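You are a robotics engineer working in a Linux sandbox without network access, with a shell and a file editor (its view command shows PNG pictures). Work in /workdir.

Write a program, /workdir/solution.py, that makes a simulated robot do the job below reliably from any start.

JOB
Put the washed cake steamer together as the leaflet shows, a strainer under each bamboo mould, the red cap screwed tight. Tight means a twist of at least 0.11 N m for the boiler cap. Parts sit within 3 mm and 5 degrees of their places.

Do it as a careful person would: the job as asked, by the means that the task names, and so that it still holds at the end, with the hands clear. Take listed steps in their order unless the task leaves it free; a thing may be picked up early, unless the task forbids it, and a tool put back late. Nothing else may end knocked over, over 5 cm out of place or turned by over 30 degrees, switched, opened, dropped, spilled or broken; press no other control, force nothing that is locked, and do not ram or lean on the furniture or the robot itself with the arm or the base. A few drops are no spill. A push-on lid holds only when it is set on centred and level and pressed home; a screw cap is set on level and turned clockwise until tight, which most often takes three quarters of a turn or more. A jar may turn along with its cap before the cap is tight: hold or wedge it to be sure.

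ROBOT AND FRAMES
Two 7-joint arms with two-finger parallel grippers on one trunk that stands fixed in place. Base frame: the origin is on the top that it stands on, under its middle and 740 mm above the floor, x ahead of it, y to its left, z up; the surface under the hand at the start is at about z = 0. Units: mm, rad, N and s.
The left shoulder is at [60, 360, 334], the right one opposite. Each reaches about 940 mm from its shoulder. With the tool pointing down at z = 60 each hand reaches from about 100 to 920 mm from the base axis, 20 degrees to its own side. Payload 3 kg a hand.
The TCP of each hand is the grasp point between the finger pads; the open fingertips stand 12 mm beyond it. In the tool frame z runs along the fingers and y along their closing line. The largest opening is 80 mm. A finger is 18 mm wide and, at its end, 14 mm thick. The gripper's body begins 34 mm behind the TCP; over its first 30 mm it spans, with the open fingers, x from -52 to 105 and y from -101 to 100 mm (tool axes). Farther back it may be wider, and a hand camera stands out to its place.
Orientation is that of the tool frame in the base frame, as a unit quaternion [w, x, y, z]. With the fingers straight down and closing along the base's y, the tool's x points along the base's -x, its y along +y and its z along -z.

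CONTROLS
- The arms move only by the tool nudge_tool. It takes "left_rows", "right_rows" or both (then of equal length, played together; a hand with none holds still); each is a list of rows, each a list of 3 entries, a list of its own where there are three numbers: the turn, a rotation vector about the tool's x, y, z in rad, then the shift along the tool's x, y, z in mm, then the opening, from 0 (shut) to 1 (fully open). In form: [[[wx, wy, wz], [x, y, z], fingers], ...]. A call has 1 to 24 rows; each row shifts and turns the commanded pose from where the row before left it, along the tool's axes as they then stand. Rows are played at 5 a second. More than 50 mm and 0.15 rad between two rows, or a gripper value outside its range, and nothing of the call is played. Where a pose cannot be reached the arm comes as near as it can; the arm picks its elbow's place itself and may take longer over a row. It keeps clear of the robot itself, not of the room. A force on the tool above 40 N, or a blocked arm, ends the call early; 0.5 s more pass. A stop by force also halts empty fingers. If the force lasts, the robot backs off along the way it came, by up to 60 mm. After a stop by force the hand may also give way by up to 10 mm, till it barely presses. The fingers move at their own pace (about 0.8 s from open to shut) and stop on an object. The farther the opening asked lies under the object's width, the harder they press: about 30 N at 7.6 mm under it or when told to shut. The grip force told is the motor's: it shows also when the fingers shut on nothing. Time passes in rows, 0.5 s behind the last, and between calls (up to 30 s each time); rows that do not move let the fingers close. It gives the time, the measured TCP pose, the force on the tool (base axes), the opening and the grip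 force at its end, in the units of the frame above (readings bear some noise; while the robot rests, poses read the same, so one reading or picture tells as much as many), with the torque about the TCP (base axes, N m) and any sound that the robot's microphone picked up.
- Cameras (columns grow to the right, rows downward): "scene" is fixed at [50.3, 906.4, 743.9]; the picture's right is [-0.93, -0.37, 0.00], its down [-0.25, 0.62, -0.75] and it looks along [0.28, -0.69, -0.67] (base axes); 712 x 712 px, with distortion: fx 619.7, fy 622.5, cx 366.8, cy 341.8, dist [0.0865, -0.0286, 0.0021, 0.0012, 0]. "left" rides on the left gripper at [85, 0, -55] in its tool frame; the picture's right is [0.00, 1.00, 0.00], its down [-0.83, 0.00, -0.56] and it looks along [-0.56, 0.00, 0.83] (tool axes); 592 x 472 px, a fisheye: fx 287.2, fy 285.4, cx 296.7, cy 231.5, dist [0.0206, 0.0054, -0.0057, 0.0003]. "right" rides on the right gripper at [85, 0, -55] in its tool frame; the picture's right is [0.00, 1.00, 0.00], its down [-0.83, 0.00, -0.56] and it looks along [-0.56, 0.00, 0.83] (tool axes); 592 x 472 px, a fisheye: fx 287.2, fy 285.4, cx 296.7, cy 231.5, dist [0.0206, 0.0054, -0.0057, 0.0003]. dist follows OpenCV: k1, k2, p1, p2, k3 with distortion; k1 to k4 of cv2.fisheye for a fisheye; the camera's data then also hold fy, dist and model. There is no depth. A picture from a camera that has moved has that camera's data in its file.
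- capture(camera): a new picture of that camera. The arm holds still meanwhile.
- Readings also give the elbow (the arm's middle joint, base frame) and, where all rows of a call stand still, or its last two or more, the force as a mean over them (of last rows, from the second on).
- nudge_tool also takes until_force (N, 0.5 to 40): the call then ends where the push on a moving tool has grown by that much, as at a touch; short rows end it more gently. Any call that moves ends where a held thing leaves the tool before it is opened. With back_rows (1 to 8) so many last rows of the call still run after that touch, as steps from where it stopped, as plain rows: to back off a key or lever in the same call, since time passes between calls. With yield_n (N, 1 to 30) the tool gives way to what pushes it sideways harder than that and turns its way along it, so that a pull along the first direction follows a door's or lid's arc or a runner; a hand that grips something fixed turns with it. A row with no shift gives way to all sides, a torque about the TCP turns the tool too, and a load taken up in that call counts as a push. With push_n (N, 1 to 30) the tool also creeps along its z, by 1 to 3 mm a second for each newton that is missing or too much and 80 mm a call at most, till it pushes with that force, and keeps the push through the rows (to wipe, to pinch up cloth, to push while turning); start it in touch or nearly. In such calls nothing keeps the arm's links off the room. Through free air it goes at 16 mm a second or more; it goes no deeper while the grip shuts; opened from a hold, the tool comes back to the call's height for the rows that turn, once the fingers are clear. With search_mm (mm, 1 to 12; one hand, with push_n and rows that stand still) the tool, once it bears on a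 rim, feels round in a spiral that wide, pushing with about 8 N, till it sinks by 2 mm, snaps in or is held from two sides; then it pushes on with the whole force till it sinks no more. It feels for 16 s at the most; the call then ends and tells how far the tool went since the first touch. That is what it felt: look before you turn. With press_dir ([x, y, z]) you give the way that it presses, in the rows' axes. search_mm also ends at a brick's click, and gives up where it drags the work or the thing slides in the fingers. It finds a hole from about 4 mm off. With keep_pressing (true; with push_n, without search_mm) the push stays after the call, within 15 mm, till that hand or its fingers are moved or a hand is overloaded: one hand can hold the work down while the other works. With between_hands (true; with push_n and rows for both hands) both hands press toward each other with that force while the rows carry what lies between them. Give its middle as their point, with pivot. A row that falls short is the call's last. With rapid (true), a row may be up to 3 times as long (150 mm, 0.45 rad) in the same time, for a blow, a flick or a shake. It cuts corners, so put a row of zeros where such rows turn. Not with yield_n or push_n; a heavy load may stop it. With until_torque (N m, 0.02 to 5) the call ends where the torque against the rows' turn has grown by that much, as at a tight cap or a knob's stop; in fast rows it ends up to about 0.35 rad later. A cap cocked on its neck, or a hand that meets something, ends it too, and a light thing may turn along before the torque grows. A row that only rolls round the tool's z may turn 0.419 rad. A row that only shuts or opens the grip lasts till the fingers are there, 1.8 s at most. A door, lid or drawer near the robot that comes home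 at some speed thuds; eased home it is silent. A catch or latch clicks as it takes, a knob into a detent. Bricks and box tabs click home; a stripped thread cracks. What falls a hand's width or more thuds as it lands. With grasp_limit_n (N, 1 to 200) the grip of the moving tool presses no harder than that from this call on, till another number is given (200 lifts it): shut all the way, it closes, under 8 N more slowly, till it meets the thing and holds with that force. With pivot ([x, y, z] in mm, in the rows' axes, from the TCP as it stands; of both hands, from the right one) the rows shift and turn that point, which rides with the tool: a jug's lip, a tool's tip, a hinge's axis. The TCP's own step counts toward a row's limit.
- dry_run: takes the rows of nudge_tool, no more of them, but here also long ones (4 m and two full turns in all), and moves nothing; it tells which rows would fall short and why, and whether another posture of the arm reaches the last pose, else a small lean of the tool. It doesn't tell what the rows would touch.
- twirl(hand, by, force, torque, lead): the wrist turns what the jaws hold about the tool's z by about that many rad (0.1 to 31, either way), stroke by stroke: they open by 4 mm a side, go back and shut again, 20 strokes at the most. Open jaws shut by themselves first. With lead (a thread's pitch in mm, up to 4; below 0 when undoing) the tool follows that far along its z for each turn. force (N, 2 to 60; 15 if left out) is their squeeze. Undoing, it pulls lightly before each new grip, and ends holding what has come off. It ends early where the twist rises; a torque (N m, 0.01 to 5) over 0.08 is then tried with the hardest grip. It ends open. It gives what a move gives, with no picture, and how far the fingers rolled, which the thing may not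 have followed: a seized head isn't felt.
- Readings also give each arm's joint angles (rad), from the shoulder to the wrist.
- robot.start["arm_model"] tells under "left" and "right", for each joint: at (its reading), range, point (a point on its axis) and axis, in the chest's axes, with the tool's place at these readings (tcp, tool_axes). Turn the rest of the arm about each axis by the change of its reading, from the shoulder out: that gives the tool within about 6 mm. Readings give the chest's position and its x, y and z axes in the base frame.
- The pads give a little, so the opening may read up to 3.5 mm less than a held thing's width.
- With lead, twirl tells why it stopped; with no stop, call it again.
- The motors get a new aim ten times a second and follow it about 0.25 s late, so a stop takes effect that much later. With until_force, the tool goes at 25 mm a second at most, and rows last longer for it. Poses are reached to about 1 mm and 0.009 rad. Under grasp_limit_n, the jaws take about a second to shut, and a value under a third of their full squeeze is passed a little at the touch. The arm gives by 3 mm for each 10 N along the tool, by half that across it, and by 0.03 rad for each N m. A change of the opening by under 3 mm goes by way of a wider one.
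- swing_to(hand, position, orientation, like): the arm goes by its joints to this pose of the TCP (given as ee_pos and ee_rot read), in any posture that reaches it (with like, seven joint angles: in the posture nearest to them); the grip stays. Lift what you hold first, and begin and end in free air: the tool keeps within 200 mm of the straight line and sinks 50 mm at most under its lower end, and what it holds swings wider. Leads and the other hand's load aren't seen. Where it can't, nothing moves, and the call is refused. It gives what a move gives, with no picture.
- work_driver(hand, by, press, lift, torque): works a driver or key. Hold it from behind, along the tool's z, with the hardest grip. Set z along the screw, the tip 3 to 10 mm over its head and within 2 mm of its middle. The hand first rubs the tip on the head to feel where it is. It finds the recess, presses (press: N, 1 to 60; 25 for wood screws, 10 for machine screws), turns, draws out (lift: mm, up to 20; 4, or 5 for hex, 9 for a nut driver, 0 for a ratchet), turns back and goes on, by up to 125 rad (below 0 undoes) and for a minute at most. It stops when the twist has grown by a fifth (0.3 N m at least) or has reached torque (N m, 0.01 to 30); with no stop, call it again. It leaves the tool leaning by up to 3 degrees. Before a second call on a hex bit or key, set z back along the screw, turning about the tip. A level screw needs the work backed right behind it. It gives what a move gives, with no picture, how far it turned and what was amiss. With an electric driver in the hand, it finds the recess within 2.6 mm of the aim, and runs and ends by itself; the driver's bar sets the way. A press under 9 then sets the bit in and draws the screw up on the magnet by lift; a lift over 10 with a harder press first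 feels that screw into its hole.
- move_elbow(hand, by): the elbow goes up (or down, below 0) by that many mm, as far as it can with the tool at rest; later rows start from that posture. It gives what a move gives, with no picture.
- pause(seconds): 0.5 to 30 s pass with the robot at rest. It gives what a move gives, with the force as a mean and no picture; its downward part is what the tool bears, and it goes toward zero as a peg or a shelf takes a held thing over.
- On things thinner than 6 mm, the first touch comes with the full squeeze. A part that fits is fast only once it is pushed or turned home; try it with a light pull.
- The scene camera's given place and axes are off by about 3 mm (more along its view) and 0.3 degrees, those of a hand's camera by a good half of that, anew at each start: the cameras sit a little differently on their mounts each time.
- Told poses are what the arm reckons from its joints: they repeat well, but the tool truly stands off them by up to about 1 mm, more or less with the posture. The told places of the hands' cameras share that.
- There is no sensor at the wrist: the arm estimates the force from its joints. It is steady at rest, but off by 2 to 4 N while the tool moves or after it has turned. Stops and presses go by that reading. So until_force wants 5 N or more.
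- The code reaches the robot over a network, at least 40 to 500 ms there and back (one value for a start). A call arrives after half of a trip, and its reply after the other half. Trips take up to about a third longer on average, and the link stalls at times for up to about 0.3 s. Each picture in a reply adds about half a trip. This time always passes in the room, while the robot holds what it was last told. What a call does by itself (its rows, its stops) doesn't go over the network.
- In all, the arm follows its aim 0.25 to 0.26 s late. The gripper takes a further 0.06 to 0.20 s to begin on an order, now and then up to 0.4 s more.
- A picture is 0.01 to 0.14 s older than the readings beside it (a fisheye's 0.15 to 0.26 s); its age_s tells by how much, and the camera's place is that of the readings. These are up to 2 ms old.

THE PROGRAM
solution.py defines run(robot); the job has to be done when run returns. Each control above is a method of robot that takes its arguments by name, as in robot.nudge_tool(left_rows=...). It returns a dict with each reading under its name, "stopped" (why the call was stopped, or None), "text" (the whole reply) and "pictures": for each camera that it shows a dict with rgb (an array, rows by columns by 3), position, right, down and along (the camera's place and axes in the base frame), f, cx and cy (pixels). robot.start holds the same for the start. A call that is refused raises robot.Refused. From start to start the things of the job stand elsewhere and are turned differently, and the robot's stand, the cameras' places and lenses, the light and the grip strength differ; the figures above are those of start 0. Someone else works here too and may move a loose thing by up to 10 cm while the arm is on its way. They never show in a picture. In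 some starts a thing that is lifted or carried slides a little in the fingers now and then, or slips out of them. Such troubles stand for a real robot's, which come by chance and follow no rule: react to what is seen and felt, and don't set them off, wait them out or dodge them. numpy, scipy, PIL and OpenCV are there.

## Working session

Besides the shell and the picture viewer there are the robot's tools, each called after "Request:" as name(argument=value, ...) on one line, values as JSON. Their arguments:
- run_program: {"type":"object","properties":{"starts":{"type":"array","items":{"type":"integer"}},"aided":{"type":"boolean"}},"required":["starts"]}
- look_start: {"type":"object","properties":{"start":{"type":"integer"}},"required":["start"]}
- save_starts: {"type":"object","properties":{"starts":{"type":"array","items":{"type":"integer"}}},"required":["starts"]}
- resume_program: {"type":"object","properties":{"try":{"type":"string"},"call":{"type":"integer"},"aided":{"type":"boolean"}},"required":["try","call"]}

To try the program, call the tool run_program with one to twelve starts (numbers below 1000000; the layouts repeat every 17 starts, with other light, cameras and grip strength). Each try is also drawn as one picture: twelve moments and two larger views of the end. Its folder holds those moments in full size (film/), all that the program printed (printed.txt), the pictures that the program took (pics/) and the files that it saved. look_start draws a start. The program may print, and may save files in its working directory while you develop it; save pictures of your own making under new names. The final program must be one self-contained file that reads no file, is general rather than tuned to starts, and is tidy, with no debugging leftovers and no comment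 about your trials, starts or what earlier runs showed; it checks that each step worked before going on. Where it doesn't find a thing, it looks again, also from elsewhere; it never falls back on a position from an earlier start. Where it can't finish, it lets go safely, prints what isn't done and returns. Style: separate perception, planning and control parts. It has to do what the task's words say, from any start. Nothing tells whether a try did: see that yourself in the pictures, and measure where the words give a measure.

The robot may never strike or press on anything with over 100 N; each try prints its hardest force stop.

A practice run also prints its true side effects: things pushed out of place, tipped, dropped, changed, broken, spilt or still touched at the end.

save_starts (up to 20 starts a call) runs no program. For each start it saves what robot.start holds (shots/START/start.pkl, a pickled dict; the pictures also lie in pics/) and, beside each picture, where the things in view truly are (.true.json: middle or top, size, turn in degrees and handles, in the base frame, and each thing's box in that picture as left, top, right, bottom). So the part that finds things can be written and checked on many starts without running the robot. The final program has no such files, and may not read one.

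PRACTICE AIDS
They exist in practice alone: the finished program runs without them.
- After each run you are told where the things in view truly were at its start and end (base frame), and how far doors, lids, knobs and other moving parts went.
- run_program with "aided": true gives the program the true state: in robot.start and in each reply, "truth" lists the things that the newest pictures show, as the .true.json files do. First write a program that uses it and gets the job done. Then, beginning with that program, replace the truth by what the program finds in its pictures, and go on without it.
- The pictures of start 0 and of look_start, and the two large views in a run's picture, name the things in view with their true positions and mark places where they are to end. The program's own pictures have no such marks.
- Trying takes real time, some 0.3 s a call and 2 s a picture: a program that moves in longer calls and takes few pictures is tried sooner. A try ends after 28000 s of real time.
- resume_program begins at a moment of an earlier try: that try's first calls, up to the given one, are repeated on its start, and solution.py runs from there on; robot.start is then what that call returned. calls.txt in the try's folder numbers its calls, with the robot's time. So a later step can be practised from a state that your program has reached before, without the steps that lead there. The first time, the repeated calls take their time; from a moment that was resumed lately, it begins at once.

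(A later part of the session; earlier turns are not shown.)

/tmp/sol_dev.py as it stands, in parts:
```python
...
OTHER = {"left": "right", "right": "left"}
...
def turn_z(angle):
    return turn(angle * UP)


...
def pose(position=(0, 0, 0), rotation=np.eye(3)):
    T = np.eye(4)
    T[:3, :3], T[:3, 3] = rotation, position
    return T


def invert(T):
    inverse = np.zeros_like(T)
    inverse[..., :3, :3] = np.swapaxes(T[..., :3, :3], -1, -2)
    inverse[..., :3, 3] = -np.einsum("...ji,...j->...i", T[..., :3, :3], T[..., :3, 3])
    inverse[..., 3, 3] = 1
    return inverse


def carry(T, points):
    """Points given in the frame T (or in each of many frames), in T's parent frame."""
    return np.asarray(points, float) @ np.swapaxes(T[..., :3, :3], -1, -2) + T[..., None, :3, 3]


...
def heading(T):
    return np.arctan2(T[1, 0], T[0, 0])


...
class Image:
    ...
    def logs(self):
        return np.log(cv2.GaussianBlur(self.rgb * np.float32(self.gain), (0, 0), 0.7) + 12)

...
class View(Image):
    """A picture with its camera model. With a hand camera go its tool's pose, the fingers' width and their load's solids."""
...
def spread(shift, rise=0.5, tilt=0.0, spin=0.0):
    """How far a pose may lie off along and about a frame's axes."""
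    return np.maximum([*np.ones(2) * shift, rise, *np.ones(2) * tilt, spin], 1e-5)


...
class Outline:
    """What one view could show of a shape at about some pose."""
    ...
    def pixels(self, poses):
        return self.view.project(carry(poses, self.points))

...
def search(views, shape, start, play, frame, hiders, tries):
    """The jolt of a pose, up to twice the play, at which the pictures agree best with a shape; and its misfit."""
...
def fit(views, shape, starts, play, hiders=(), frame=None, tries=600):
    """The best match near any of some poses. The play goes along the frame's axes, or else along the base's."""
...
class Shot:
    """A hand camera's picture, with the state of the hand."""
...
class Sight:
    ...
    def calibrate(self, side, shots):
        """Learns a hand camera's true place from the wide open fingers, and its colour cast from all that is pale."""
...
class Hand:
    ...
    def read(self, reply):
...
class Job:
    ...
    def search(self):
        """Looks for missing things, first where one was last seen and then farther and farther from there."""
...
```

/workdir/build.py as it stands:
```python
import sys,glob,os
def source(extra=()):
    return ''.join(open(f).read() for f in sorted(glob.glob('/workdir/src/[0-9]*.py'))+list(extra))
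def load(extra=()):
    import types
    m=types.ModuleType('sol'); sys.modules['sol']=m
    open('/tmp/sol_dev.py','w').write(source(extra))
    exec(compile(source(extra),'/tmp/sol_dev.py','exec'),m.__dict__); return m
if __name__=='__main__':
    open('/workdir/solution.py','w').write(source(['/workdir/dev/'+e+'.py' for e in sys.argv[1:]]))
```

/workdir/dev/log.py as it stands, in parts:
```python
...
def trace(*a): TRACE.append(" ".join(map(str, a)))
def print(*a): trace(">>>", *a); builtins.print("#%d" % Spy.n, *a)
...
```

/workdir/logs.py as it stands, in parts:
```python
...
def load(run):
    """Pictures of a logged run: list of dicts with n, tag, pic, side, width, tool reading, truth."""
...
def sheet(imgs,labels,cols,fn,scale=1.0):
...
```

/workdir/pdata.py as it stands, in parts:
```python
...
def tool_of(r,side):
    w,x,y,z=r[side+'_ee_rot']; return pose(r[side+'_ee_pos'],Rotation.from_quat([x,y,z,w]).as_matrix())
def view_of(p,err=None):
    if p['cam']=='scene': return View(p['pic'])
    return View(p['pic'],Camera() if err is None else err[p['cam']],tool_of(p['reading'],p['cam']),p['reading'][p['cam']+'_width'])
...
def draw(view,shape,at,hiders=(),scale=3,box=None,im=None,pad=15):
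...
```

```bash
cd /workdir && awk '/#190 /{p=1} /#225 /{p=0} p' runs/017_start78/trace.txt | cut -c1-260 | head -70;  echo; awk '/#33 /{p=1} /#52 /{p=0} p' runs/017_start81/trace.txt | cut -c1-260 | head -60
```

```text
  #190 t475 take/back_out/move nudge r 5 rows  [126.8, 178.8, 61.2] w30.7 F[-0.1, -0.1, -0.5] head pan, tilt: [0.028, 1.127]
  #191 t477 take/back_out/move nudge r 8 rows  [145.2, 140.7, 121.8] w30.7 F[-1.8, -0.8, -1.6] head pan, tilt: [0.028, 1.127]
  #192 t0 fit_on/bring/look captu r  
      in_hand strainer [144.8 140.9 103.8] lean 0.2 moved [-0.  -0.5 -0.3] e0.72 c0.90 v0.92 s0.79 
      in_hand strainer [144.9 140.8 103.7] lean 0.1 moved [ 0.  -0.5  1.7] e0.72 c0.90 v0.92 s0.79 
  #193 t480 bring/go/travel swing r dq0.038 [323.4, 109.9, 177.3] w30.7 F[-0.4, -0.5, -0.9] head pan, tilt: [0.028, 1.127]
  #194 t0 fit_on/over_seat/look captu r  
      in_hand strainer [322.8 109.3 159.6] lean 0.3 moved [-0.3 -0.7  0.3] e0.73 c0.92 v0.91 s0.81 
      in_hand strainer [322.8 109.3 159.6] lean 0.4 moved [-0.2 -0.7  2.2] e0.73 c0.92 v0.91 s0.81 
      locate_seat nozzle_shape [291.2 118.6  86. ] yaw -0.0 moved [-1.   0.8  0.2] e0.78 c0.91 v1.00 s0.83
  #195 t482 fit_on/enter/move nudge r 3 rows  [291.4, 118.6, 177.0] w30.7 F[-1.9, -0.3, -2.6] head pan, tilt: [0.028, 1.127]
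  #196 t0 fit_on/over_seat/look captu r  
      in_hand strainer [290.7 118.5 159.1] lean 0.3 moved [-0.1  0.5 -0.2] e0.74 c0.92 v0.91 s0.81 
      in_hand strainer [290.8 118.4 159. ] lean 0.3 moved [-0.   0.4  1.8] e0.74 c0.92 v0.92 s0.81 
      locate_seat nozzle_shape [291.1 118.7  86.2] yaw -0.0 moved [-0.   0.1  0.2] e0.82 c0.62 v1.00 s0.74
  #197 t486 fit_on/enter/move nudge r 9 rows {'until_force': 10} [292.3, 119.0, 142.1] w30.7 F[0.4, 0.1, 1.3] head pan, tilt: [0.028, 1.127]
  #198 t0 fit_on/over_seat/look captu r  
      in_hand strainer [291.3 118.6 124.3] lean 0.3 moved [-0.3 -0.3  0.1] e0.70 c0.92 v0.91 s0.79 
      in_hand strainer [291.2 118.6 124.3] lean 0.4 moved [-0.4 -0.3  2.1] e0.70 c0.92 v0.91 s0.79 
      locate_seat nozzle_shape [291.1 118.7  86.2] yaw -0.0 moved [-0. -0.  0.] e0.81 c0.62 v1.00 s0.73
  #199 t488 do/fit_on/move nudge r 2 rows {'until_force': 10} [292.0, 118.9, 135.3] w30.7 F[2.5, -1.5, -0.1] head pan, tilt: [0.028, 1.127]
  #200 t491 do/fit_on/move nudge r 10 rows {'until_force': 6} [292.5, 119.4, 117.6] w30.4 F[0.6, -0.7, 0.1] head pan, tilt: [0.028, 1.127] | stopped in row 10 (right hand): the force on the tool changed by as much as was asked; the commanded pose now lies on t
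  #201 t492 release/let_go/set_fingers nudge r 1 rows  [292.5, 119.4, 117.5] w45.4 F[1.0, 0.9, -0.6] head pan, tilt: [0.028, 1.127]
  #202 t494 fit_on/release/move nudge r 4 rows  [291.5, 119.1, 176.5] w45.4 F[1.8, -1.2, -1.5] head pan, tilt: [0.028, 1.127]
  #203 t0 fit_on/release/look captu r  
  #204 t495 release/back_out/move nudge r 3 rows  [322.8, 109.8, 176.5] w45.4 F[-0.5, -2.1, -0.9] head pan, tilt: [0.028, 1.127]
  #205 t0 fit_on/release/look captu r  
      locate strainer [291.  119.3 102. ] lean 0.9 moved [-0.5  0.3  2.3] e0.82 c0.91 v1.00 s0.86 
      SITS strainer [-0.1  0.6  2.8] lean 0.9
>>> Trouble: the strainer sits 3 mm high, 1 mm aside and leans by 1 degrees
  #206 t498 take/go/travel swing r dq0.034 [291.2, 119.3, 164.3] w45.4 F[1.1, -1.0, -2.4] head pan, tilt: [0.028, 1.127]
  #207 t0 do/take/look captu r  
      locate strainer [290.8 119.4 100.4] lean 0.9 moved [-0.2  0.1 -1.6] e0.84 c0.91 v1.00 s0.87 
  #208 t0 work/do/take dry_r r  every row is in reach
  #209 t503 take/enter/move nudge r 1 rows  [291.1, 119.3, 162.5] w45.4 F[-1.9, -2.2, 0.3] head pan, tilt: [0.028, 1.127]
  #210 t504 take/enter/move nudge r 2 rows  [291.0, 119.4, 143.5] w45.4 F[0.2, -1.2, -1.0] head pan, tilt: [0.028, 1.127]
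  #211 t0 do/take/look captu r  
      locate strainer [291.4 119.  100.2] lean 0.8 moved [ 0.6 -0.4 -0.2] e0.80 c0.91 v1.00 s0.84 
  #212 t507 do/take/move nudge r 7 rows {'until_force': 10} [292.0, 119.3, 117.1] w45.4 F[0.8, 0.4, 0.1] head pan, tilt: [0.028, 1.127]
  #213 t508 take/grip/set_fingers nudge r 1 rows  [292.1, 119.3, 117.2] w30.7 F[0.5, -0.3, 1.6] head pan, tilt: [0.028, 1.127]
  #214 t510 take/back_out/move nudge r 5 rows  [291.6, 119.0, 161.9] w30.7 F[0.6, -0.6, -1.0] head pan, tilt: [0.028, 1.127]
  #215 t511 take/back_out/move nudge r 1 rows  [291.5, 119.1, 164.0] w30.7 F[1.6, 0.6, -0.6] head pan, tilt: [0.028, 1.127]
  #216 t0 fit_on/bring/look captu r  
      in_hand strainer [291.2 118.7 146.6] lean 0.3 moved [ 0.4 -0.2 -0.4] e0.67 c0.92 v0.91 s0.77 
      in_hand strainer [291.4 118.6 146.5] lean 0.2 moved [ 0.6 -0.3  1.5] e0.67 c0.92 v0.91 s0.77 
  #217 t513 bring/go/travel swing r dq0.037 [316.7, 111.4, 175.6] w30.7 F[0.1, 1.9, 0.4] head pan, tilt: [0.028, 1.127]
  #218 t0 fit_on/over_seat/look captu r  
      in_hand strainer [316.6 110.8 158.7] lean 0.4 moved [ 0.1 -0.2  0.5] e0.67 c0.91 v0.90 s0.77 
      in_hand strainer [316.6 110.8 158.7] lean 0.4 moved [ 0.1 -0.2  2.5] e0.67 c0.91 v0.90 s0.77 
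      locate_seat nozzle_shape [291.1 118.5  85.8] yaw -0.0 moved [-1.   0.7  0. ] e0.74 c0.91 v1.00 s0.81
  #219 t516 fit_on/enter/move nudge r 2 rows  [291.2, 119.3, 175.5] w30.7 F[2.1, 2.9, 1.5] head pan, tilt: [0.028, 1.127]
  #220 t0 fit_on/over_seat/look captu r  
      in_hand strainer [291.1 118.3 158.3] lean 0.3 moved [ 0.1 -0.4 -0.3] e0.75 c0.91 v0.89 s0.82 
      in_hand strainer [291.2 118.2 158.3] lean 0.3 moved [ 0.2 -0.5  1.7] e0.76 c0.91 v0.89 s0.82 
      locate_seat nozzle_shape [291.  118.5  86.5] yaw -0.0 moved [-0.1  0.1  0.7] e0.77 c0.79 v1.00 s0.78
  #221 t519 fit_on/enter/move nudge r 9 rows {'until_force': 10} [290.8, 119.2, 141.4] w30.7 F[-3.0, 0.3, -0.6] head pan, tilt: [0.028, 1.127]
  #222 t0 fit_on/over_seat/look captu r  
      in_hand strainer [290.5 118.5 124.1] lean 0.2 moved [-0.2  0.3 -0.1] e0.74 c0.92 v0.89 s0.81 
      in_hand strainer [290.6 118.5 124.1] lean 0.2 moved [-0.2  0.3  1.9] e0.74 c0.92 v0.89 s0.81 
      locate_seat nozzle_shape [290.9 118.6  86.7] yaw 0.0 moved [-0.1  0.1  0.2] e0.76 c0.80 v1.00 s0.78
  #223 t521 do/fit_on/move nudge r 2 rows {'until_force': 10} [290.9, 119.1, 135.8] w30.7 F[-0.2, -1.0, 0.9] head pan, tilt: [0.028, 1.127]
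  #224 t524 do/fit_on/move nudge r 10 rows {'until_force': 6} [291.1, 119.2, 117.3] w30.7 F[0.5, -0.8, 1.9] head pan, tilt: [0.028, 1.127] | stopped in row 10 (right hand): the force on the tool changed by as much as was asked; the commanded pose now lies on t

  #33 t0 fit_on/bring/look captu l  
      in_hand cap [150.  -98.8 105.8] lean 0.7 moved [-0.1  0.2  0.5] e0.74 c0.96 v0.86 s0.83 
      in_hand cap [149.8 -98.8 105.9] lean 0.9 moved [-0.3  0.3  2.5] e0.75 c0.96 v0.86 s0.83 
  #34 t129 bring/go/travel swing l dq0.016 [319.9, -315.1, 158.6] w35.7 F[-3.3, 0.5, 0.0] 
  #35 t131 bring/go/travel swing l dq0.003 [360.5, -275.2, 223.8] w35.7 F[-0.8, 0.8, -1.6] 
  #36 t132 bring/go/travel swing l dq0.005 [360.7, -274.5, 183.3] w35.7 F[-0.5, -0.2, -1.1] 
  #37 t0 fit_on/over_seat/look captu l  
      in_hand cap [ 360.6 -274.3  168.1] lean 0.1 moved [ 0.2  0.1 -0.2] e0.69 c0.92 v0.88 s0.78 
      in_hand cap [ 360.6 -274.3  168. ] lean 0.2 moved [0.2 0.1 1.7] e0.69 c0.92 v0.89 s0.79 
      locate_seat neck_shape [ 336.1 -275.2   -0.1] yaw -90.1 moved [ 1.  -0.3 -0.1] e0.76 c0.92 v1.00 s0.82
  #38 t134 fit_on/enter/move nudge l 2 rows  [336.5, -275.0, 184.1] w35.7 F[-0.1, 0.4, -1.4] 
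  #39 t0 fit_on/over_seat/look captu l  
      in_hand cap [ 336.4 -274.9  168.8] lean 0.1 moved [ 0.  -0.1 -0.1] e0.71 c0.94 v0.89 s0.80 
      in_hand cap [ 336.4 -274.9  168.8] lean 0.1 moved [ 0.  -0.1  1.9] e0.71 c0.94 v0.90 s0.80 
      locate_seat neck_shape [ 336.2 -275.2   -0.4] yaw -90.1 moved [ 0.1  0.  -0.3] e0.77 c0.79 v1.00 s0.78
  #40 t138 fit_on/enter/move nudge l 12 rows {'until_force': 10} [336.6, -275.0, 137.8] w35.7 F[-1.2, 0.5, 0.8] 
  #41 t0 fit_on/over_seat/look captu l  
      in_hand cap [ 336.4 -275.   123.2] lean 0.2 moved [-0.1 -0.1  0.7] e0.68 c0.92 v0.85 s0.77 
      in_hand cap [ 336.3 -275.   123.3] lean 0.3 moved [-0.2 -0.1  2.8] e0.68 c0.92 v0.85 s0.77 
      locate_seat neck_shape [ 336.4 -275.2   -0.7] yaw -90.1 moved [ 0.1  0.  -0.3] e0.77 c0.75 v1.00 s0.76
  #42 t141 do/fit_on/move nudge l 2 rows {'until_force': 10} [336.7, -275.6, 130.7] w35.7 F[-0.4, -1.1, 0.5] 
  #43 t143 do/fit_on/move nudge l 6 rows {'until_force': 6} [336.7, -275.2, 124.3] w35.7 F[0.4, -0.9, 0.8] stopped in row 5 (left hand): the force on the tool changed by as much as was asked; the commanded pose now lies on the row's line, as far along as the t
  #44 t144 release/let_go/set_fingers nudge l 1 rows  [337.7, -275.0, 124.3] w50.5 F[0.2, 0.8, 1.2] 
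  #45 t146 fit_on/release/move nudge l 4 rows  [337.1, -275.1, 182.9] w50.5 F[0.1, 0.6, -2.4] 
  #46 t0 fit_on/release/look captu l  
  #47 t148 release/back_out/move nudge l 2 rows  [361.0, -274.7, 183.1] w50.5 F[0.0, -0.1, 0.3] 
  #48 t0 fit_on/release/look captu l  
      locate cap [ 335.3 -275.3  110.6] lean 2.5 moved [-1.2 -0.1  0.9] e0.76 c0.95 v1.00 s0.83 
      SITS cap [-1.1 -0.1  2.8] lean 2.5
>>> Trouble: the cap sits 3 mm high, 1 mm aside and leans by 3 degrees
  #49 t150 take/go/travel swing l dq0.018 [336.4, -275.5, 171.7] w50.5 F[0.6, 0.2, -0.6] 
  #50 t0 do/take/look captu l  
      locate cap [ 335.  -274.9  110.4] lean 2.6 moved [-0.3  0.3 -0.2] e0.74 c0.96 v1.00 s0.83 
  #51 t0 work/do/take dry_r l  every row is in reach
```

```bash
cd /workdir && grep -n "calibrate\|boiler_shape\|neck_shape\|SITS" runs/017_start80/trace.txt | cut -c1-200 | head -30; awk '/#62 /{p=1} /#72 /{p=0} p' runs/017_start80/trace.txt | cut -c1-260 | head -70;  echo; awk '/#111 /{p=1} /#170 /{p=0} p' runs/017_start80/trace.txt | cut -c1-220 | head -110; grep "#100 " runs/017_start80/trace.txt
```

```text
16:      calibrate pads_shape [ 1.   0.8 -1.2] yaw 0.0 moved [ 1.   0.8 -1.2] e0.63 c0.63 v1.00 s0.63
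17:      calibrate pads_shape [-1.4 -1.5 -2.7] yaw 0.0 moved [-1.4 -1.5 -2.7] e0.54 c0.54 v1.00 s0.54
18:      survey open_boiler_shape [ 331.1 -175.5    1.2] yaw -89.6 moved [-0.9 -1.5  1.2] e0.72 c0.92 v1.00 s0.80
70:      locate_seat neck_shape [ 334.2 -272.4    0.8] yaw -89.6 moved [2.3 3.1 0.8] e0.90 c0.92 v1.00 s0.91
75:      locate_seat neck_shape [ 334.3 -272.5    1.6] yaw -89.6 moved [ 0.1 -0.1  0.8] e0.88 c0.92 v1.00 s0.89
80:      locate_seat neck_shape [ 334.3 -272.5    2.3] yaw -89.6 moved [ 0.  -0.   0.7] e0.88 c0.92 v1.00 s0.90
89:      SITS cap [ 0.3 -0.3  1. ] lean 0.3
116:      locate_boiler boiler_shape [ 335.9 -175.6   -1.8] yaw -90.3 moved [ 4.8 -0.1 -1.8] e0.63 c0.63 v0.85 s0.63
167:      SITS nozzle plate [ 0.7 -6.   6.6] lean 2.7
206:      locate_boiler boiler_shape [ 337.8 -173.8   -1.7] yaw -91.0 moved [ 1.9  1.8 -1.7] e0.64 c0.64 v0.83 s0.64
255:      SITS nozzle plate [-2.9  3.6  1.9] lean 0.3
310:      SITS strainer [-1.1  0.6 -0.8] lean 0.9
353:      SITS strainer [ 0.6 -0.4 -0.6] lean 0.2
395:      SITS strainer [-0.1  0.1  0.4] lean 0.2
439:      SITS strainer [-1.3 -0.8 -1.3] lean 1.0
482:      SITS mould [0.3 0.5 0.4] lean 0.4
522:      SITS mould [0.  0.4 0.2] lean 0.7
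565:      SITS mould [-0.2 -1.2  0.2] lean 0.6
612:      SITS mould [-0.1 -0.2 -0.2] lean 0.4
622:      SITS mould [ 1.4  0.9 -0.6] lean 1.2
624:      SITS mould [-0.3 -2.6  0.4] lean 1.8
626:      SITS mould [-2.6 -1.7 -3.1] lean 3.1
628:      SITS mould [ 0.5 -2.6 -2.6] lean 1.3
  #62 t264 work/screw/set_fingers nudge l 1 rows  [335.1, -274.9, 118.7] w49.8 F[-0.3, 1.1, 0.1] 
  #63 t266 work/screw/move nudge l 5 rows  [334.5, -274.4, 187.5] w49.8 F[0.3, 1.1, -0.5] 
  #64 t0 work/screw/look captu l  
      locate cap [ 333.8 -275.4  100.6] lean 0.5 moved [-0.8 -2.5 -2.2] e0.83 c0.90 v1.00 s0.86 
  #65 t269 go/rest/travel swing l dq0.020 [535.2, 74.7, 397.6] w49.8 F[-0.8, -0.6, 0.0] 
  #66 t271 go/rest/travel swing l dq0.003 [380.0, 360.3, 600.4] w49.8 F[-0.1, -1.1, 1.0] 
  #67 t273 shots_over/go/travel swing r dq0.036 [331.1, -136.5, 216.6] w49.9 F[1.3, 0.5, -2.7] 
  #68 t0 measure_boiler/views_over/shots_over captu r  
  #69 t275 shots_over/go/travel swing r dq0.021 [288.3, -177.1, 255.8] w49.9 F[0.7, 1.3, -1.9] 
  #70 t277 shots_over/go/travel swing r dq0.016 [331.1, -240.9, 232.3] w49.9 F[-1.6, 0.6, -1.6] 
  #71 t0 measure_boiler/views_over/shots_over captu r  
      locate_boiler boiler_shape [ 335.9 -175.6   -1.8] yaw -90.3 moved [ 4.8 -0.1 -1.8] e0.63 c0.63 v0.85 s0.63

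  #111 t0 do/put_aside/take dry_r l  every row is in reach
  #112 t352 take/enter/move nudge l 1 rows  [336.4, -147.9, 170.9] w53.8 F[-0.2, 0.0, 0.8] 
  #113 t353 take/enter/move nudge l 1 rows  [335.9, -147.7, 159.3] w53.8 F[-0.2, -0.4, 1.1] 
  #114 t0 put_aside/take/look captu l  
      locate nozzle plate [ 336.8 -149.8   90.9] lean 2.4 moved [ 0.4 -0.4 -0.1] e0.73 c0.97 v0.88 s0.83 
  #115 t356 put_aside/take/move nudge l 9 rows {'until_force': 10} [336.4, -148.0, 126.4] w53.8 F[0.9, 0.6, 0.6] 
  #116 t357 take/grip/set_fingers nudge l 1 rows  [336.3, -147.9, 126.5] w27.0 F[0.5, 0.9, 0.5] 
  #117 t358 take/back_out/move nudge l 5 rows  [335.3, -147.5, 171.2] w27.0 F[0.8, -0.5, -4.3] 
  #118 t359 take/back_out/move nudge l 1 rows  [336.2, -145.2, 173.3] w27.0 F[0.4, -0.4, -4.2] 
  #119 t0 set_down/bring/look captu l  
      in_hand nozzle plate [ 336.5 -146.7  137.7] lean 2.2 moved [-0.3  0.5 -0. ] e0.66 c0.87 v0.72 s0.74 
      in_hand nozzle plate [ 336.5 -146.7  137.7] lean 2.2 moved [-0.3  0.5  1.9] e0.66 c0.87 v0.72 s0.74 
  #120 t364 bring/go/travel swing l dq0.102 [411.4, 195.0, 139.6] w27.0 F[0.0, 0.4, -2.2] 
  #121 t0 put_aside/set_down/look captu l  
      in_hand nozzle plate [409.3 193.7 104.6] lean 0.4 moved [-1.9 -1.   0.6] e0.73 c0.91 v0.72 s0.80 
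      in_hand nozzle plate [409.3 193.7 104.5] lean 0.6 moved [-2.  -1.   2.6] e0.73 c0.91 v0.72 s0.80 
  #122 t366 set_down/enter/move nudge l 3 rows  [412.6, 195.2, 98.9] w27.0 F[0.2, 1.7, -1.8] 
  #123 t371 set_down/enter/move nudge l 22 rows {'until_force': 6} [413.5, 195.1, 39.1] w27.0 F[0.4, -0.3, -2.7] stopped in row 22 (left hand): the force on the tool changed by as much as was asked; the commanded pose no
  #124 t372 release/let_go/set_fingers nudge l 1 rows  [412.9, 195.9, 39.0] w54.1 F[0.6, -0.5, -0.3] 
  #125 t374 set_down/release/move nudge l 4 rows  [412.3, 195.6, 99.2] w54.1 F[0.0, -0.6, -2.3] 
  #126 t0 set_down/release/look captu l  
  #127 t375 release/back_out/move nudge l 3 rows  [411.1, 194.1, 139.5] w54.1 F[0.1, 0.1, -2.4] 
  #128 t0 set_down/release/look captu l  
      locate nozzle plate [411.9 194.4   3.2] lean 0.2 moved [ 0.2  0.5 -0.8] e0.84 c0.99 v1.00 s0.90 
  #129 t381 go/rest/travel swing l dq0.004 [379.9, 359.7, 600.2] w54.1 F[-0.7, -2.7, -1.5] 
  #130 t383 shots_over/go/travel swing r dq0.064 [336.1, -136.2, 216.1] w54.2 F[1.7, 2.9, 0.5] 
  #131 t0 measure_boiler/views_over/shots_over captu r  
  #132 t386 shots_over/go/travel swing r dq0.015 [293.4, -175.6, 255.2] w54.2 F[0.2, 1.1, -0.8] 
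  #133 t388 shots_over/go/travel swing r dq0.020 [336.1, -240.6, 232.2] w54.2 F[-1.4, 1.7, 1.5] 
  #134 t0 measure_boiler/views_over/shots_over captu r  
      locate_boiler boiler_shape [ 337.8 -173.8   -1.7] yaw -91.0 moved [ 1.9  1.8 -1.7] e0.64 c0.64 v0.83 s0.64
  #135 t392 take/go/travel swing r dq0.023 [411.7, 194.9, 142.9] w54.2 F[0.4, -0.1, 0.1] 
  #136 t0 do/take/look captu r  
      locate nozzle plate [408.6 194.7   6.1] lean 0.6 moved [-3.3  0.2  3. ] e0.81 c0.98 v1.00 s0.88 
  #137 t0 work/do/take dry_r r  every row is in reach
  #138 t400 take/enter/move nudge r 4 rows  [409.1, 194.6, 86.0] w54.2 F[-0.1, -0.1, -0.2] 
  #139 t401 take/enter/move nudge r 1 rows  [409.1, 195.0, 74.6] w54.2 F[-0.4, 0.4, -1.4] 
  #140 t0 do/take/look captu r  
      locate nozzle plate [408.7 194.4   6.4] lean 0.5 moved [ 0.1 -0.3  0.3] e0.75 c0.98 v0.97 s0.84 
  #141 t404 do/take/move nudge r 9 rows {'until_force': 10} [408.8, 194.1, 40.8] w54.2 F[-0.1, 0.3, 0.9] 
  #142 t405 take/grip/set_fingers nudge r 1 rows  [408.9, 194.0, 40.7] w27.0 F[0.0, 0.1, 1.1] 
  #143 t406 take/back_out/move nudge r 5 rows  [408.0, 194.6, 85.1] w27.0 F[0.0, 1.3, -4.1] 
  #144 t408 take/back_out/move nudge r 6 rows  [411.5, 194.4, 142.7] w27.0 F[0.6, 0.4, -3.6] 
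  #145 t0 fit_on/bring/look captu r  
      in_hand nozzle plate [409.7 195.9 108.1] lean 0.3 moved [-1.7  1.1 -0.3] e0.69 c0.83 v0.88 s0.74 
      in_hand nozzle plate [409.9 195.5 108.1] lean 0.8 moved [-1.5  0.7  1.8] e0.58 c0.83 v0.89 s0.68 
  #146 t412 bring/go/travel swing r dq0.008 [337.2, -140.6, 180.8] w27.0 F[-0.2, 1.7, -0.9] 
  #147 t0 fit_on/over_seat/look captu r  
      in_hand nozzle plate [ 339.2 -139.3  146.6] lean 0.3 moved [ 0.9 -0.5  0.5] e0.66 c0.73 v0.88 s0.69 
      in_hand nozzle plate [ 339.3 -139.3  146.6] lean 0.3 moved [ 1.  -0.5  2.4] e0.66 c0.73 v0.88 s0.69 
  #148 t414 fit_on/enter/move nudge r 1 rows  [336.7, -139.8, 180.3] w27.0 F[0.6, 0.7, -0.5] 
  #149 t0 fit_on/over_seat/look captu r  
      in_hand nozzle plate [ 338.4 -138.3  145.8] lean 0.2 moved [-0.4  0.2 -0.3] e0.67 c0.73 v0.88 s0.69 
      in_hand nozzle plate [ 338.4 -138.3  145.8] lean 0.2 moved [-0.4  0.2  1.7] e0.67 c0.73 v0.88 s0.69 
  #150 t417 fit_on/enter/move nudge r 10 rows {'until_force': 10} [336.4, -140.2, 141.1] w27.0 F[0.2, 1.0, -1.2] 
  #151 t0 fit_on/over_seat/look captu r  
      in_hand nozzle plate [ 338.5 -138.9  106.3] lean 0.2 moved [ 0.2 -0.3 -0.3] e0.66 c0.72 v0.88 s0.68 
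      in_hand nozzle plate [ 338.8 -138.8  106.1] lean 0.1 moved [ 0.6 -0.3  1.5] e0.67 c0.72 v0.88 s0.69 
  #152 t419 do/fit_on/move nudge r 2 rows {'until_force': 10} [336.3, -140.5, 134.7] w27.0 F[0.2, 0.4, -2.2] 
  #153 t420 do/fit_on/move nudge r 8 rows {'until_force': 6} [336.6, -139.9, 129.9] w27.0 F[-0.1, -1.1, -2.9] stopped in row 4 (right hand): the force on the tool changed by as much as was asked; the commanded pose now l
  #154 t422 do/fit_on/move nudge r 3 rows  [336.0, -140.4, 141.8] w27.0 F[0.5, 0.3, -5.3] 
  #155 t0 fit_on/over_seat/look captu r  
      in_hand nozzle plate [ 338.2 -138.9  107.2] lean 0.5 moved [0.1 0.2 0.2] e0.67 c0.73 v0.88 s0.69 
      in_hand nozzle plate [ 338.2 -139.2  107.1] lean 0.6 moved [ 0.2 -0.1  2.1] e0.65 c0.73 v0.88 s0.68 
  #156 t423 do/fit_on/move nudge r 2 rows {'until_force': 10} [336.4, -140.7, 135.8] w27.0 F[0.3, -1.2, -0.9] 
  #157 t425 do/fit_on/move nudge r 8 rows {'until_force': 6} [336.6, -140.4, 130.0] w27.0 F[-0.7, 0.8, -2.7] stopped in row 5 (right hand): the force on the tool changed by as much as was asked; the commanded pose now li
  #158 t426 do/fit_on/move nudge r 3 rows  [335.9, -140.4, 141.4] w27.0 F[-0.2, -0.2, -3.8] 
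  #159 t0 fit_on/over_seat/look captu r  
      in_hand nozzle plate [ 338.  -139.1  106.8] lean 0.7 moved [ 0.  -0.3  0. ] e0.66 c0.72 v0.88 s0.69 
      in_hand nozzle plate [ 338.  -139.1  106.8] lean 0.7 moved [ 0.  -0.3  2. ] e0.67 c0.72 v0.88 s0.69 
  #160 t428 do/fit_on/move nudge r 2 rows {'until_force': 10} [336.9, -139.9, 135.2] w27.0 F[-0.5, 0.1, -1.1] 
  #161 t430 do/fit_on/move nudge r 8 rows {'until_force': 6} [336.7, -140.1, 130.5] w27.0 F[1.2, 0.1, -1.9] stopped in row 4 (right hand): the force on the tool changed by as much as was asked; the commanded pose now lie
  #162 t437 do/fit_on/feel_in nudge r 3 rows {'push_n': 10, 'search_mm': 4, 'press_dir': [-0.021516729457122515, -0.0009518553179916648, 0.9997680352586407]} [333.4, -136.9, 122.8] w27.0 F[2.0, 0.9, -1.1] the right tool 
  #163 t438 release/let_go/set_fingers nudge r 1 rows  [333.4, -136.9, 122.8] w54.1 F[0.2, 0.4, 1.1] 
  #164 t439 fit_on/release/move nudge r 4 rows  [333.6, -136.3, 181.2] w54.1 F[0.4, -0.1, -0.9] 
  #165 t0 fit_on/release/look captu r  
  #166 t440 release/back_out/move nudge r 1 rows  [337.8, -140.8, 180.9] w54.1 F[0.1, 0.8, 0.1] 
  #167 t0 fit_on/release/look captu r  
      locate nozzle plate [ 335.6 -135.2   88.4] lean 0.3 moved [0.3 0.1 0.2] e0.75 c0.93 v0.99 s0.82 
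      SITS nozzle plate [-2.9  3.6  1.9] lean 0.3
  #168 t442 do/take/set_fingers nudge r 1 rows  [337.5, -140.8, 181.3] w45.1 F[0.7, 0.4, 0.5] 
  #169 t447 take/go/travel swing r dq0.042 [421.6, 68.1, 127.5] w45.1 F[1.7, -0.5, -2.2] 
  #100 t335 do/fit_on/feel_in nudge r 3 rows {'push_n': 10, 'search_mm': 4, 'press_dir': [-0.04731954837245978, -0.010108349432667137, 0.9988286547819768]} [334.7, -146.4, 128.1] w27.2 F[2.1, -1.5, 6.0] the right tool went since the first touch: [0.7, -4.0, -1.9]
```

```bash
cd /workdir && cat logs.py; for r in runs/01[3457]_*/trace.txt; do echo $r $(grep "calibrate" $r | awk '{print $NF}' | tr '\n' ' ') $(grep -m1 "locate_boiler" $r | cut -c33-120) pushes $(awk '/in_hand nozzle/{p=1} /SITS nozzle/{exit} p' $r | grep -c "until_force': 6") $(grep -m1 "SITS nozzle" $r | cut -c24-); done
```

```text
import pickle,cv2,numpy as np
def load(run):
    """Pictures of a logged run: list of dicts with n, tag, pic, side, width, tool reading, truth."""
    L=pickle.load(open(f'/workdir/runs/{run}/log.pkl','rb')); last=L[0][3]; out=[]
    for n,name,kw,r,tag in L:
        if 'left_ee_pos' in r: last=r
        for cam,p in r.get('pictures',{}).items():
            p=dict(p,rgb=cv2.imdecode(p['rgb'],cv2.IMREAD_UNCHANGED))
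            out.append(dict(n=n,tag='/'.join(tag[-5:-2] if tag[-2:-1]==['capture'] else tag[-5:-2]),pic=p,cam=cam,reading=last,truth=r.get('truth')))
    return L[0][3],out
def sheet(imgs,labels,cols,fn,scale=1.0):
    imgs=[cv2.resize(i,None,fx=scale,fy=scale,interpolation=cv2.INTER_AREA) if scale!=1 else i for i in imgs]
    h=max(i.shape[0] for i in imgs); w=max(i.shape[1] for i in imgs); rows=-(-len(imgs)//cols)
    S=np.zeros((rows*h,cols*w,3),np.uint8)
    for k,(i,l) in enumerate(zip(imgs,labels)):
        if i.ndim==2: i=np.dstack([i]*3)
        y,x=k//cols*h,k%cols*w; S[y:y+i.shape[0],x:x+i.shape[1]]=i
        cv2.putText(S,str(l),(x+3,y+13),0,0.45,(0,0,0),3); cv2.putText(S,str(l),(x+3,y+13),0,0.45,(255,255,0),1)
    cv2.imwrite(fn,S[...,::-1])
runs/014_start51/trace.txt s0.84 s0.85 s0.84 s0.85 s0.84 s0.85 s0.91 s0.90 s0.91 s0.90 s0.91 s0.90 s0.91 s0.90 s0.91 s0.90 s0.91 s0.90 s0.84 s0.92 s0.84 s0.92 s0.84 s0.92 s0.84 s0.91 s0.84 s0.91 s0.84 s0.91 s0.82 s0.91 s0.82 s0.91 s0.82 s0.91 s0.87 s0.91 s0.87 s0.91 s0.87 s0.91 s0.91 s0.90 s0.91 s0.90 s0.91 s0.90 s0.87 s0.92 s0.87 s0.92 s0.87 s0.92 s0.94 s0.90 s0.94 s0.90 s0.94 s0.90 s0.86 s0.91 s0.86 s0.91 s0.86 s0.91 pushes 0
runs/014_start52/trace.txt s0.77 s0.81 s0.77 s0.81 s0.77 s0.81 s0.79 s0.90 s0.79 s0.90 s0.79 s0.90 s0.79 s0.90 s0.79 s0.90 s0.79 s0.90 s0.80 s0.89 s0.80 s0.89 s0.80 s0.89 s0.79 s0.89 s0.79 s0.89 s0.79 s0.89 s0.80 s0.90 s0.80 s0.90 s0.80 s0.90 s0.81 s0.89 s0.81 s0.89 s0.81 s0.89 s0.84 s0.89 s0.84 s0.89 s0.84 s0.89 s0.79 s0.89 s0.79 s0.89 s0.79 s0.89 s0.77 s0.90 s0.77 s0.90 s0.77 s0.90 pushes 0
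runs/014_start53/trace.txt s0.77 s0.85 s0.77 s0.85 s0.84 s0.83 [334.6 -73.6 -0.4] yaw -90.6 moved [-0.2 1.2 -0.4] e0.75 c0.75 v0.99 s0.75 pushes 3 [ 0.6 -2.2 -0.4] lean 0.2
runs/014_start54/trace.txt s0.68 s0.83 s0.68 s0.83 s0.68 s0.83 s0.72 s0.90 s0.72 s0.90 s0.72 s0.90 s0.69 s0.89 s0.69 s0.89 s0.69 s0.89 s0.71 s0.90 s0.71 s0.90 s0.71 s0.90 s0.70 s0.90 s0.70 s0.90 s0.70 s0.90 s0.69 s0.91 s0.69 s0.91 s0.69 s0.91 s0.72 s0.91 s0.72 s0.91 s0.72 s0.91 s0.72 s0.90 s0.72 s0.90 s0.72 s0.90 s0.76 s0.91 s0.76 s0.91 s0.76 s0.91 s0.70 s0.90 s0.70 s0.90 s0.70 s0.90 s0.75 s0.91 s0.75 s0.91 s0.75 s0.91 s0.72 s0.91 s0.72 s0.91 s0.72 s0.91 pushes 0
runs/015_start62/trace.txt s0.80 s0.84 [ 335. -174.9 -0.1] yaw -90.1 moved [-0.3 -1.3 -0.1] e0.81 c0.81 v0.84 s0.81 pushes 1 [-0.1 0.2 -0.1] lean 0.1
runs/015_start64/trace.txt s0.72 s0.81 [ 333.5 -174.6 -0.8] yaw -90.5 moved [-0.9 1. -0.8] e0.83 c0.83 v1.00 s0.83 pushes 1 [ 0.4 -0.2 0.2] lean 0.3
runs/017_start78/trace.txt s0.70 s0.89 [333.3 26. -1.8] yaw -89.5 moved [-2.5 0.8 -1.8] e0.84 c0.84 v0.99 s0.84 pushes 1 [ 1.3 -1.2 -0.4] lean 0.3
runs/017_start79/trace.txt s0.69 s0.86 [ 336.1 -173.9 -0.2] yaw -90.6 moved [-0.4 0.7 -0.2] e0.87 c0.87 v0.85 s0.87 pushes 1 [-0.3 -1.2 0. ] lean 0.3
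runs/017_start80/trace.txt s0.63 s0.54 [ 335.9 -175.6 -1.8] yaw -90.3 moved [ 4.8 -0.1 -1.8] e0.63 c0.63 v0.85 s0.63 pushes 3 [ 0.7 -6. 6.6] lean 2.7
runs/017_start81/trace.txt s0.74 s0.85 [ 334. -175.5 -0.5] yaw -90.6 moved [-1.4 -0.6 -0.5] e0.75 c0.75 v0.99 s0.75 pushes 1 [ 0.5 -1. -0.1] lean 0.2
runs/017_start82/trace.txt s0.78 s0.81 pushes 0
runs/017_start83/trace.txt s0.79 s0.87 [332.4 24.4 -0.9] yaw -90.7 moved [-2.3 -1.1 -0.9] e0.83 c0.83 v1.00 s0.83 pushes 1 [ 0.3 0.2 -0.7] lean 0.2
```

```bash
cd /workdir && cat > q2.py <<'E'
from pdata import *
run=sys.argv[1]; ns=list(map(int,sys.argv[2:]))
st,P=logs.load(run)
ims=[];lab=[]
for p in P:
    if p['n'] in ns and p['cam']!='scene':
        ims.append((255*(p['pic']['rgb']/255)**0.8).astype(np.uint8)); lab.append(f"{p['n']} {p['cam']}")
logs.sheet(ims,lab,min(3,len(ims)),'my/a.png')
E
grep captu runs/017_start80/trace.txt | head -8 | cut -c1-60; python3 q2.py 017_start80 68 71 85 89 131 134
```

```text
  #6 t0 work/survey/shots_over captu l  
  #8 t0 work/survey/shots_over captu l  
  #10 t0 work/survey/shots_over captu l  
  #13 t0 work/survey/shots_over captu r  
  #15 t0 work/survey/shots_over captu r  
  #17 t0 survey/views_over/shots_over captu r  
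  #19 t0 search/views_over/shots_over captu r  
  #24 t0 do/take/look captu r  
```

View /workdir/my/a.png

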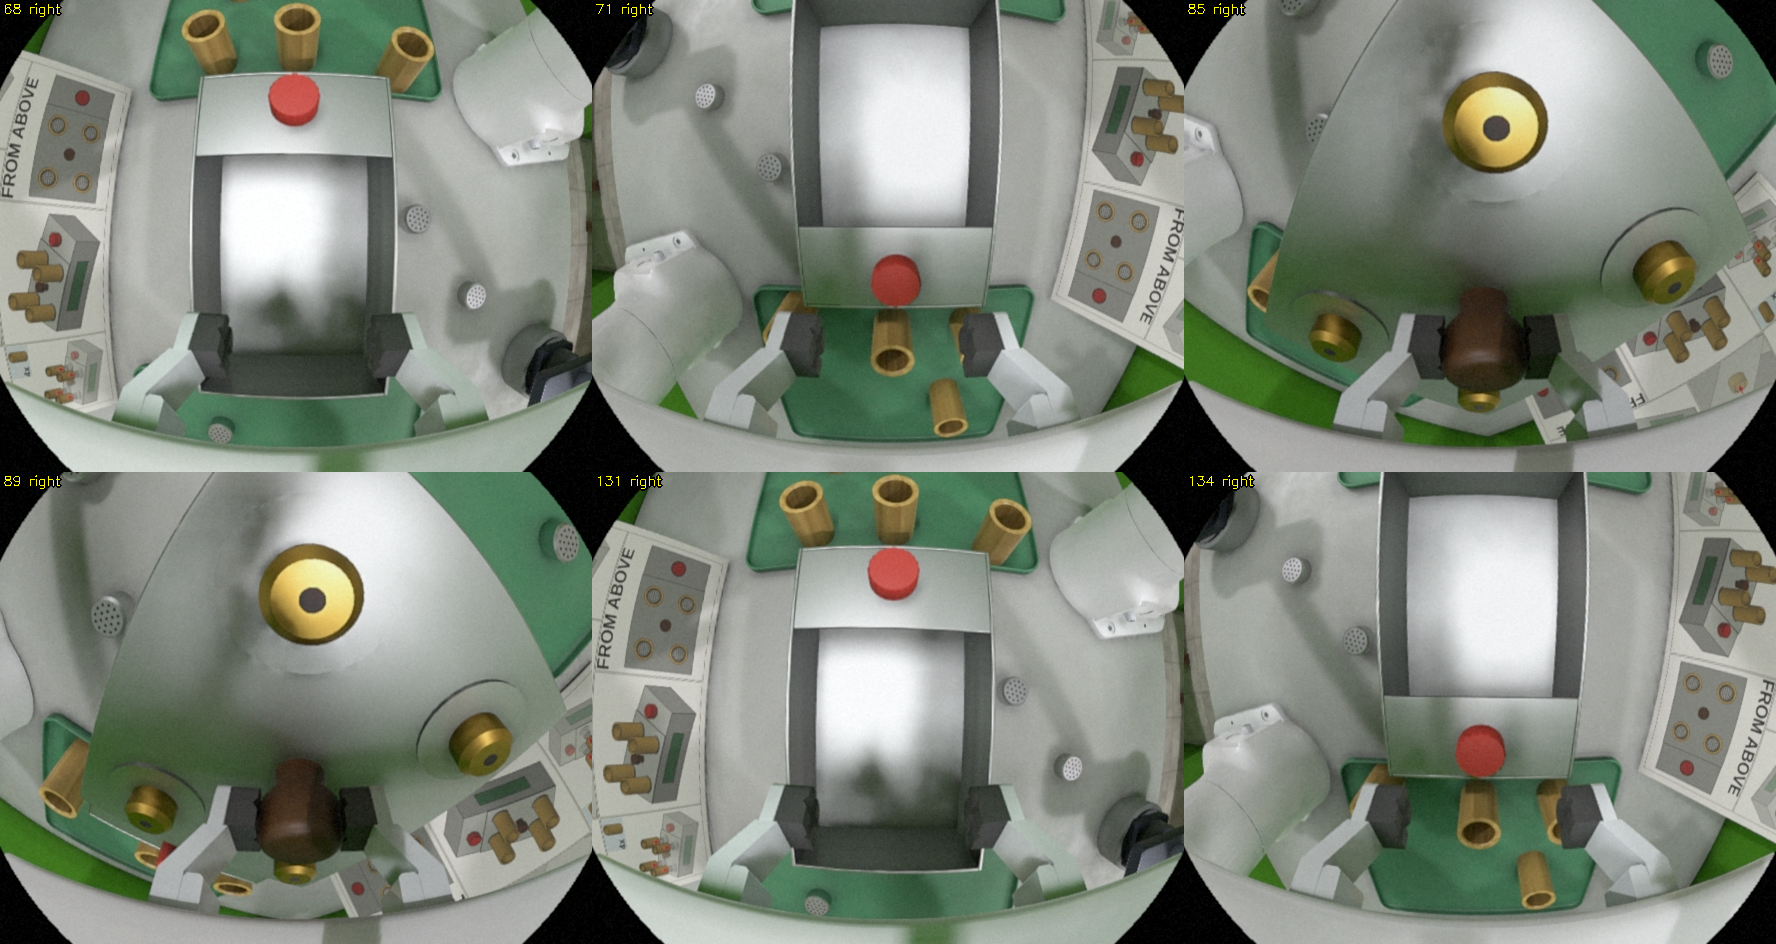

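```bash
cd /workdir && cat > q3.py <<'E'
from pdata import *
import re
for run in sys.argv[1:]:
    st,P=logs.load(run)
    shots=[Shot(p['cam'],p['pic'],tool_of(p['reading'],p['cam']),p['reading'][p['cam']+'_width'],[]) for p in P if p['cam']!='scene'][:7]
    si=Sight(None)
    for side in OTHER: si.calibrate(side,[s for s in shots if s.side==side][:5])
    tr=open(f'runs/{run}/trace.txt').read()
    m=re.search(r'locate_boiler boiler_shape \[\s*(\S+)\s+(\S+)',tr)
    if not m: continue
    B=pose([float(m[1]),float(m[2]),0],turn_z(-np.pi/2))
    ns=[int(x) for x in re.findall(r'#(\d+) t0 measure_boiler',tr)][:-2]
    print(run,B[:2,3],{k:c.error for k,c in si.cameras.items()})
    for p in P:
        if p['n'] in ns:
            v=view_of(p,si.cameras)
            m=fit([v],boiler_shape,[B],spread(4,3,spin=0.015),tries=2000)
            print('   ',p['n'],p['cam'],m.pose[:3,3],'yaw %.2f s %.2f'%(np.degrees(heading(m.pose)),m.score))
E
export OMP_NUM_THREADS=1 OPENBLAS_NUM_THREADS=1; python3 q3.py 017_start{78,79,80,81,83} 015_start6{2,4} 014_start53
```

```text
017_start78 [333.3  26. ] {'left': array([ 2.08, -0.47, -0.9 ]), 'right': array([ 0.91, -0.94, -1.25])}
    59 right [336.47  23.81  -4.84] yaw -90.15 s 0.91
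    62 right [334.05  25.28  -4.29] yaw -89.79 s 0.90
017_start79 [ 336.1 -173.9] {'left': array([-1.16, -0.7 ,  0.89]), 'right': array([-0.43,  1.24, -0.14])}
    67 right [ 337.44 -174.93   -3.51] yaw -90.54 s 0.89
017_start80 [ 335.9 -175.6] {'left': array([-1.01, -0.8 ,  1.24]), 'right': array([1.39, 1.45, 2.66])}
    68 right [ 330.26 -176.86   -0.25] yaw -90.22 s 0.85
    71 right [ 337.66 -175.33   -6.16] yaw -90.21 s 0.86
    131 right [ 332.42 -174.96    0.06] yaw -90.96 s 0.85
    134 right [ 339.33 -171.6     1.36] yaw -90.96 s 0.82
017_start81 [ 334.  -175.5] {'left': array([ 0.36,  0.59, -0.36]), 'right': array([-2.79, -1.51,  1.17])}
    89 right [ 335.02 -176.37   -5.81] yaw -90.84 s 0.82
017_start83 [332.4  24.4] {'left': array([ 0.64, -0.98,  1.37]), 'right': array([ 2.59, -1.1 ,  0.45])}
    58 right [332.43  23.52  -3.2 ] yaw -90.61 s 0.89
    61 right [333.67  22.76  -5.3 ] yaw -90.62 s 0.87
015_start62 [ 335.  -174.9] {'left': array([-0.22,  0.  ,  1.46]), 'right': array([ 2.17,  1.78, -0.01])}
    77 right [ 335.38 -176.13   -3.14] yaw -90.81 s 0.87
015_start64 [ 333.5 -174.6] {'left': array([-0.59, -0.41,  0.98]), 'right': array([ 1.96,  0.21, -2.39])}
    68 right [ 334.58 -175.31   -4.76] yaw -90.81 s 0.92
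014_start53 [334.6 -73.6] {'left': array([-0.76, -0.51,  0.69]), 'right': array([-0.72, -1.08,  1.18])}
    86 right [335.1  -75.82  -4.1 ] yaw -90.84 s 0.86
    88 right [334.71 -74.44  -5.14] yaw -90.29 s 0.84
    309 right [333.23 -76.41   2.41] yaw -90.38 s 0.51
    312 left [333.17 -72.2    2.68] yaw -90.61 s 0.38
    372 right [333.44 -75.83   3.41] yaw -90.77 s 0.40
    375 left [333.25 -72.14   3.37] yaw -90.44 s 0.35
    377 left [331.94 -72.98   2.62] yaw -90.11 s 0.37
    380 left [336.53 -79.68  -6.19] yaw -90.77 s 0.47
```

```bash
cd /workdir && grep -h "t0 .*measure_boiler\|t0 inspect" runs/017_start{79,81}/trace.txt runs/015_start6{2,4}/trace.txt | cut -c1-80; cat > q4.py <<'E'
from pdata import *
ims=[];lab=[]
for run in sys.argv[1:]:
    st,P=logs.load(run)
    shots=[Shot(p['cam'],p['pic'],tool_of(p['reading'],p['cam']),p['reading'][p['cam']+'_width'],[]) for p in P if p['cam']!='scene'][:7]
    for side in OTHER:
        sh=[s for s in shots if s.side==side][:5]
        views = [View(shot.picture) for shot in sh]
        for view, shot in zip(views, sh):
            view.position, view.axes = carry(invert(shot.tool), view.position)[0], view.axes @ shot.tool[:3, :3]
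        a=fit(views, pads_shape, [pose()], spread(1.6, 1.6), tries=2000)
        b=fit(views, pads_shape, [pose(c) for c in itertools.product((-3,0,3),repeat=3)], spread(1.5, 1.5), tries=500)
        print(run,side,[s.width for s in sh],a.pose[:3,3],'%.2f'%a.score,b.pose[:3,3],'%.2f'%b.score)
        for m in (a,b):
            v=views[1]; o=Outline(v,pads_shape,m.pose,()); px=o.pixels(m.pose)
            for h in (px[:,0]<300,px[:,0]>300):
                c=px[h].mean(0)
                ims.append(draw(v,pads_shape,m.pose,box=(c[0]-50,c[1]-50,100),scale=4)); lab.append(f'{side} {m.score:.2f}')
logs.sheet(ims,lab,4,'my/a.png')
E
export OMP_NUM_THREADS=1 OPENBLAS_NUM_THREADS=1; python3 q4.py 017_start80
```

```text
  #67 t0 measure_boiler/views_over/shots_over captu r  
  #301 t0 measure_boiler/views_over/shots_over captu r  
  #305 t0 measure_boiler/views_over/shots_over captu l  
  #89 t0 measure_boiler/views_over/shots_over captu r  
  #328 t0 measure_boiler/views_over/shots_over captu r  
  #332 t0 measure_boiler/views_over/shots_over captu l  
  #77 t0 measure_boiler/views_over/shots_over captu r  
  #311 t0 measure_boiler/views_over/shots_over captu r  
  #315 t0 measure_boiler/views_over/shots_over captu l  
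  #68 t0 measure_boiler/views_over/shots_over captu r  
  #306 t0 measure_boiler/views_over/shots_over captu r  
  #310 t0 measure_boiler/views_over/shots_over captu l  
017_start80 left [80.0, 80.0, 80.0, 80.0] [ 1.01  0.8  -1.24] 0.63 [ 1.58  0.98 -1.3 ] 0.65
017_start80 right [80.0, 80.0, 80.0] [-1.39 -1.45 -2.66] 0.54 [ 2.31  1.05 -5.1 ] 0.85
```

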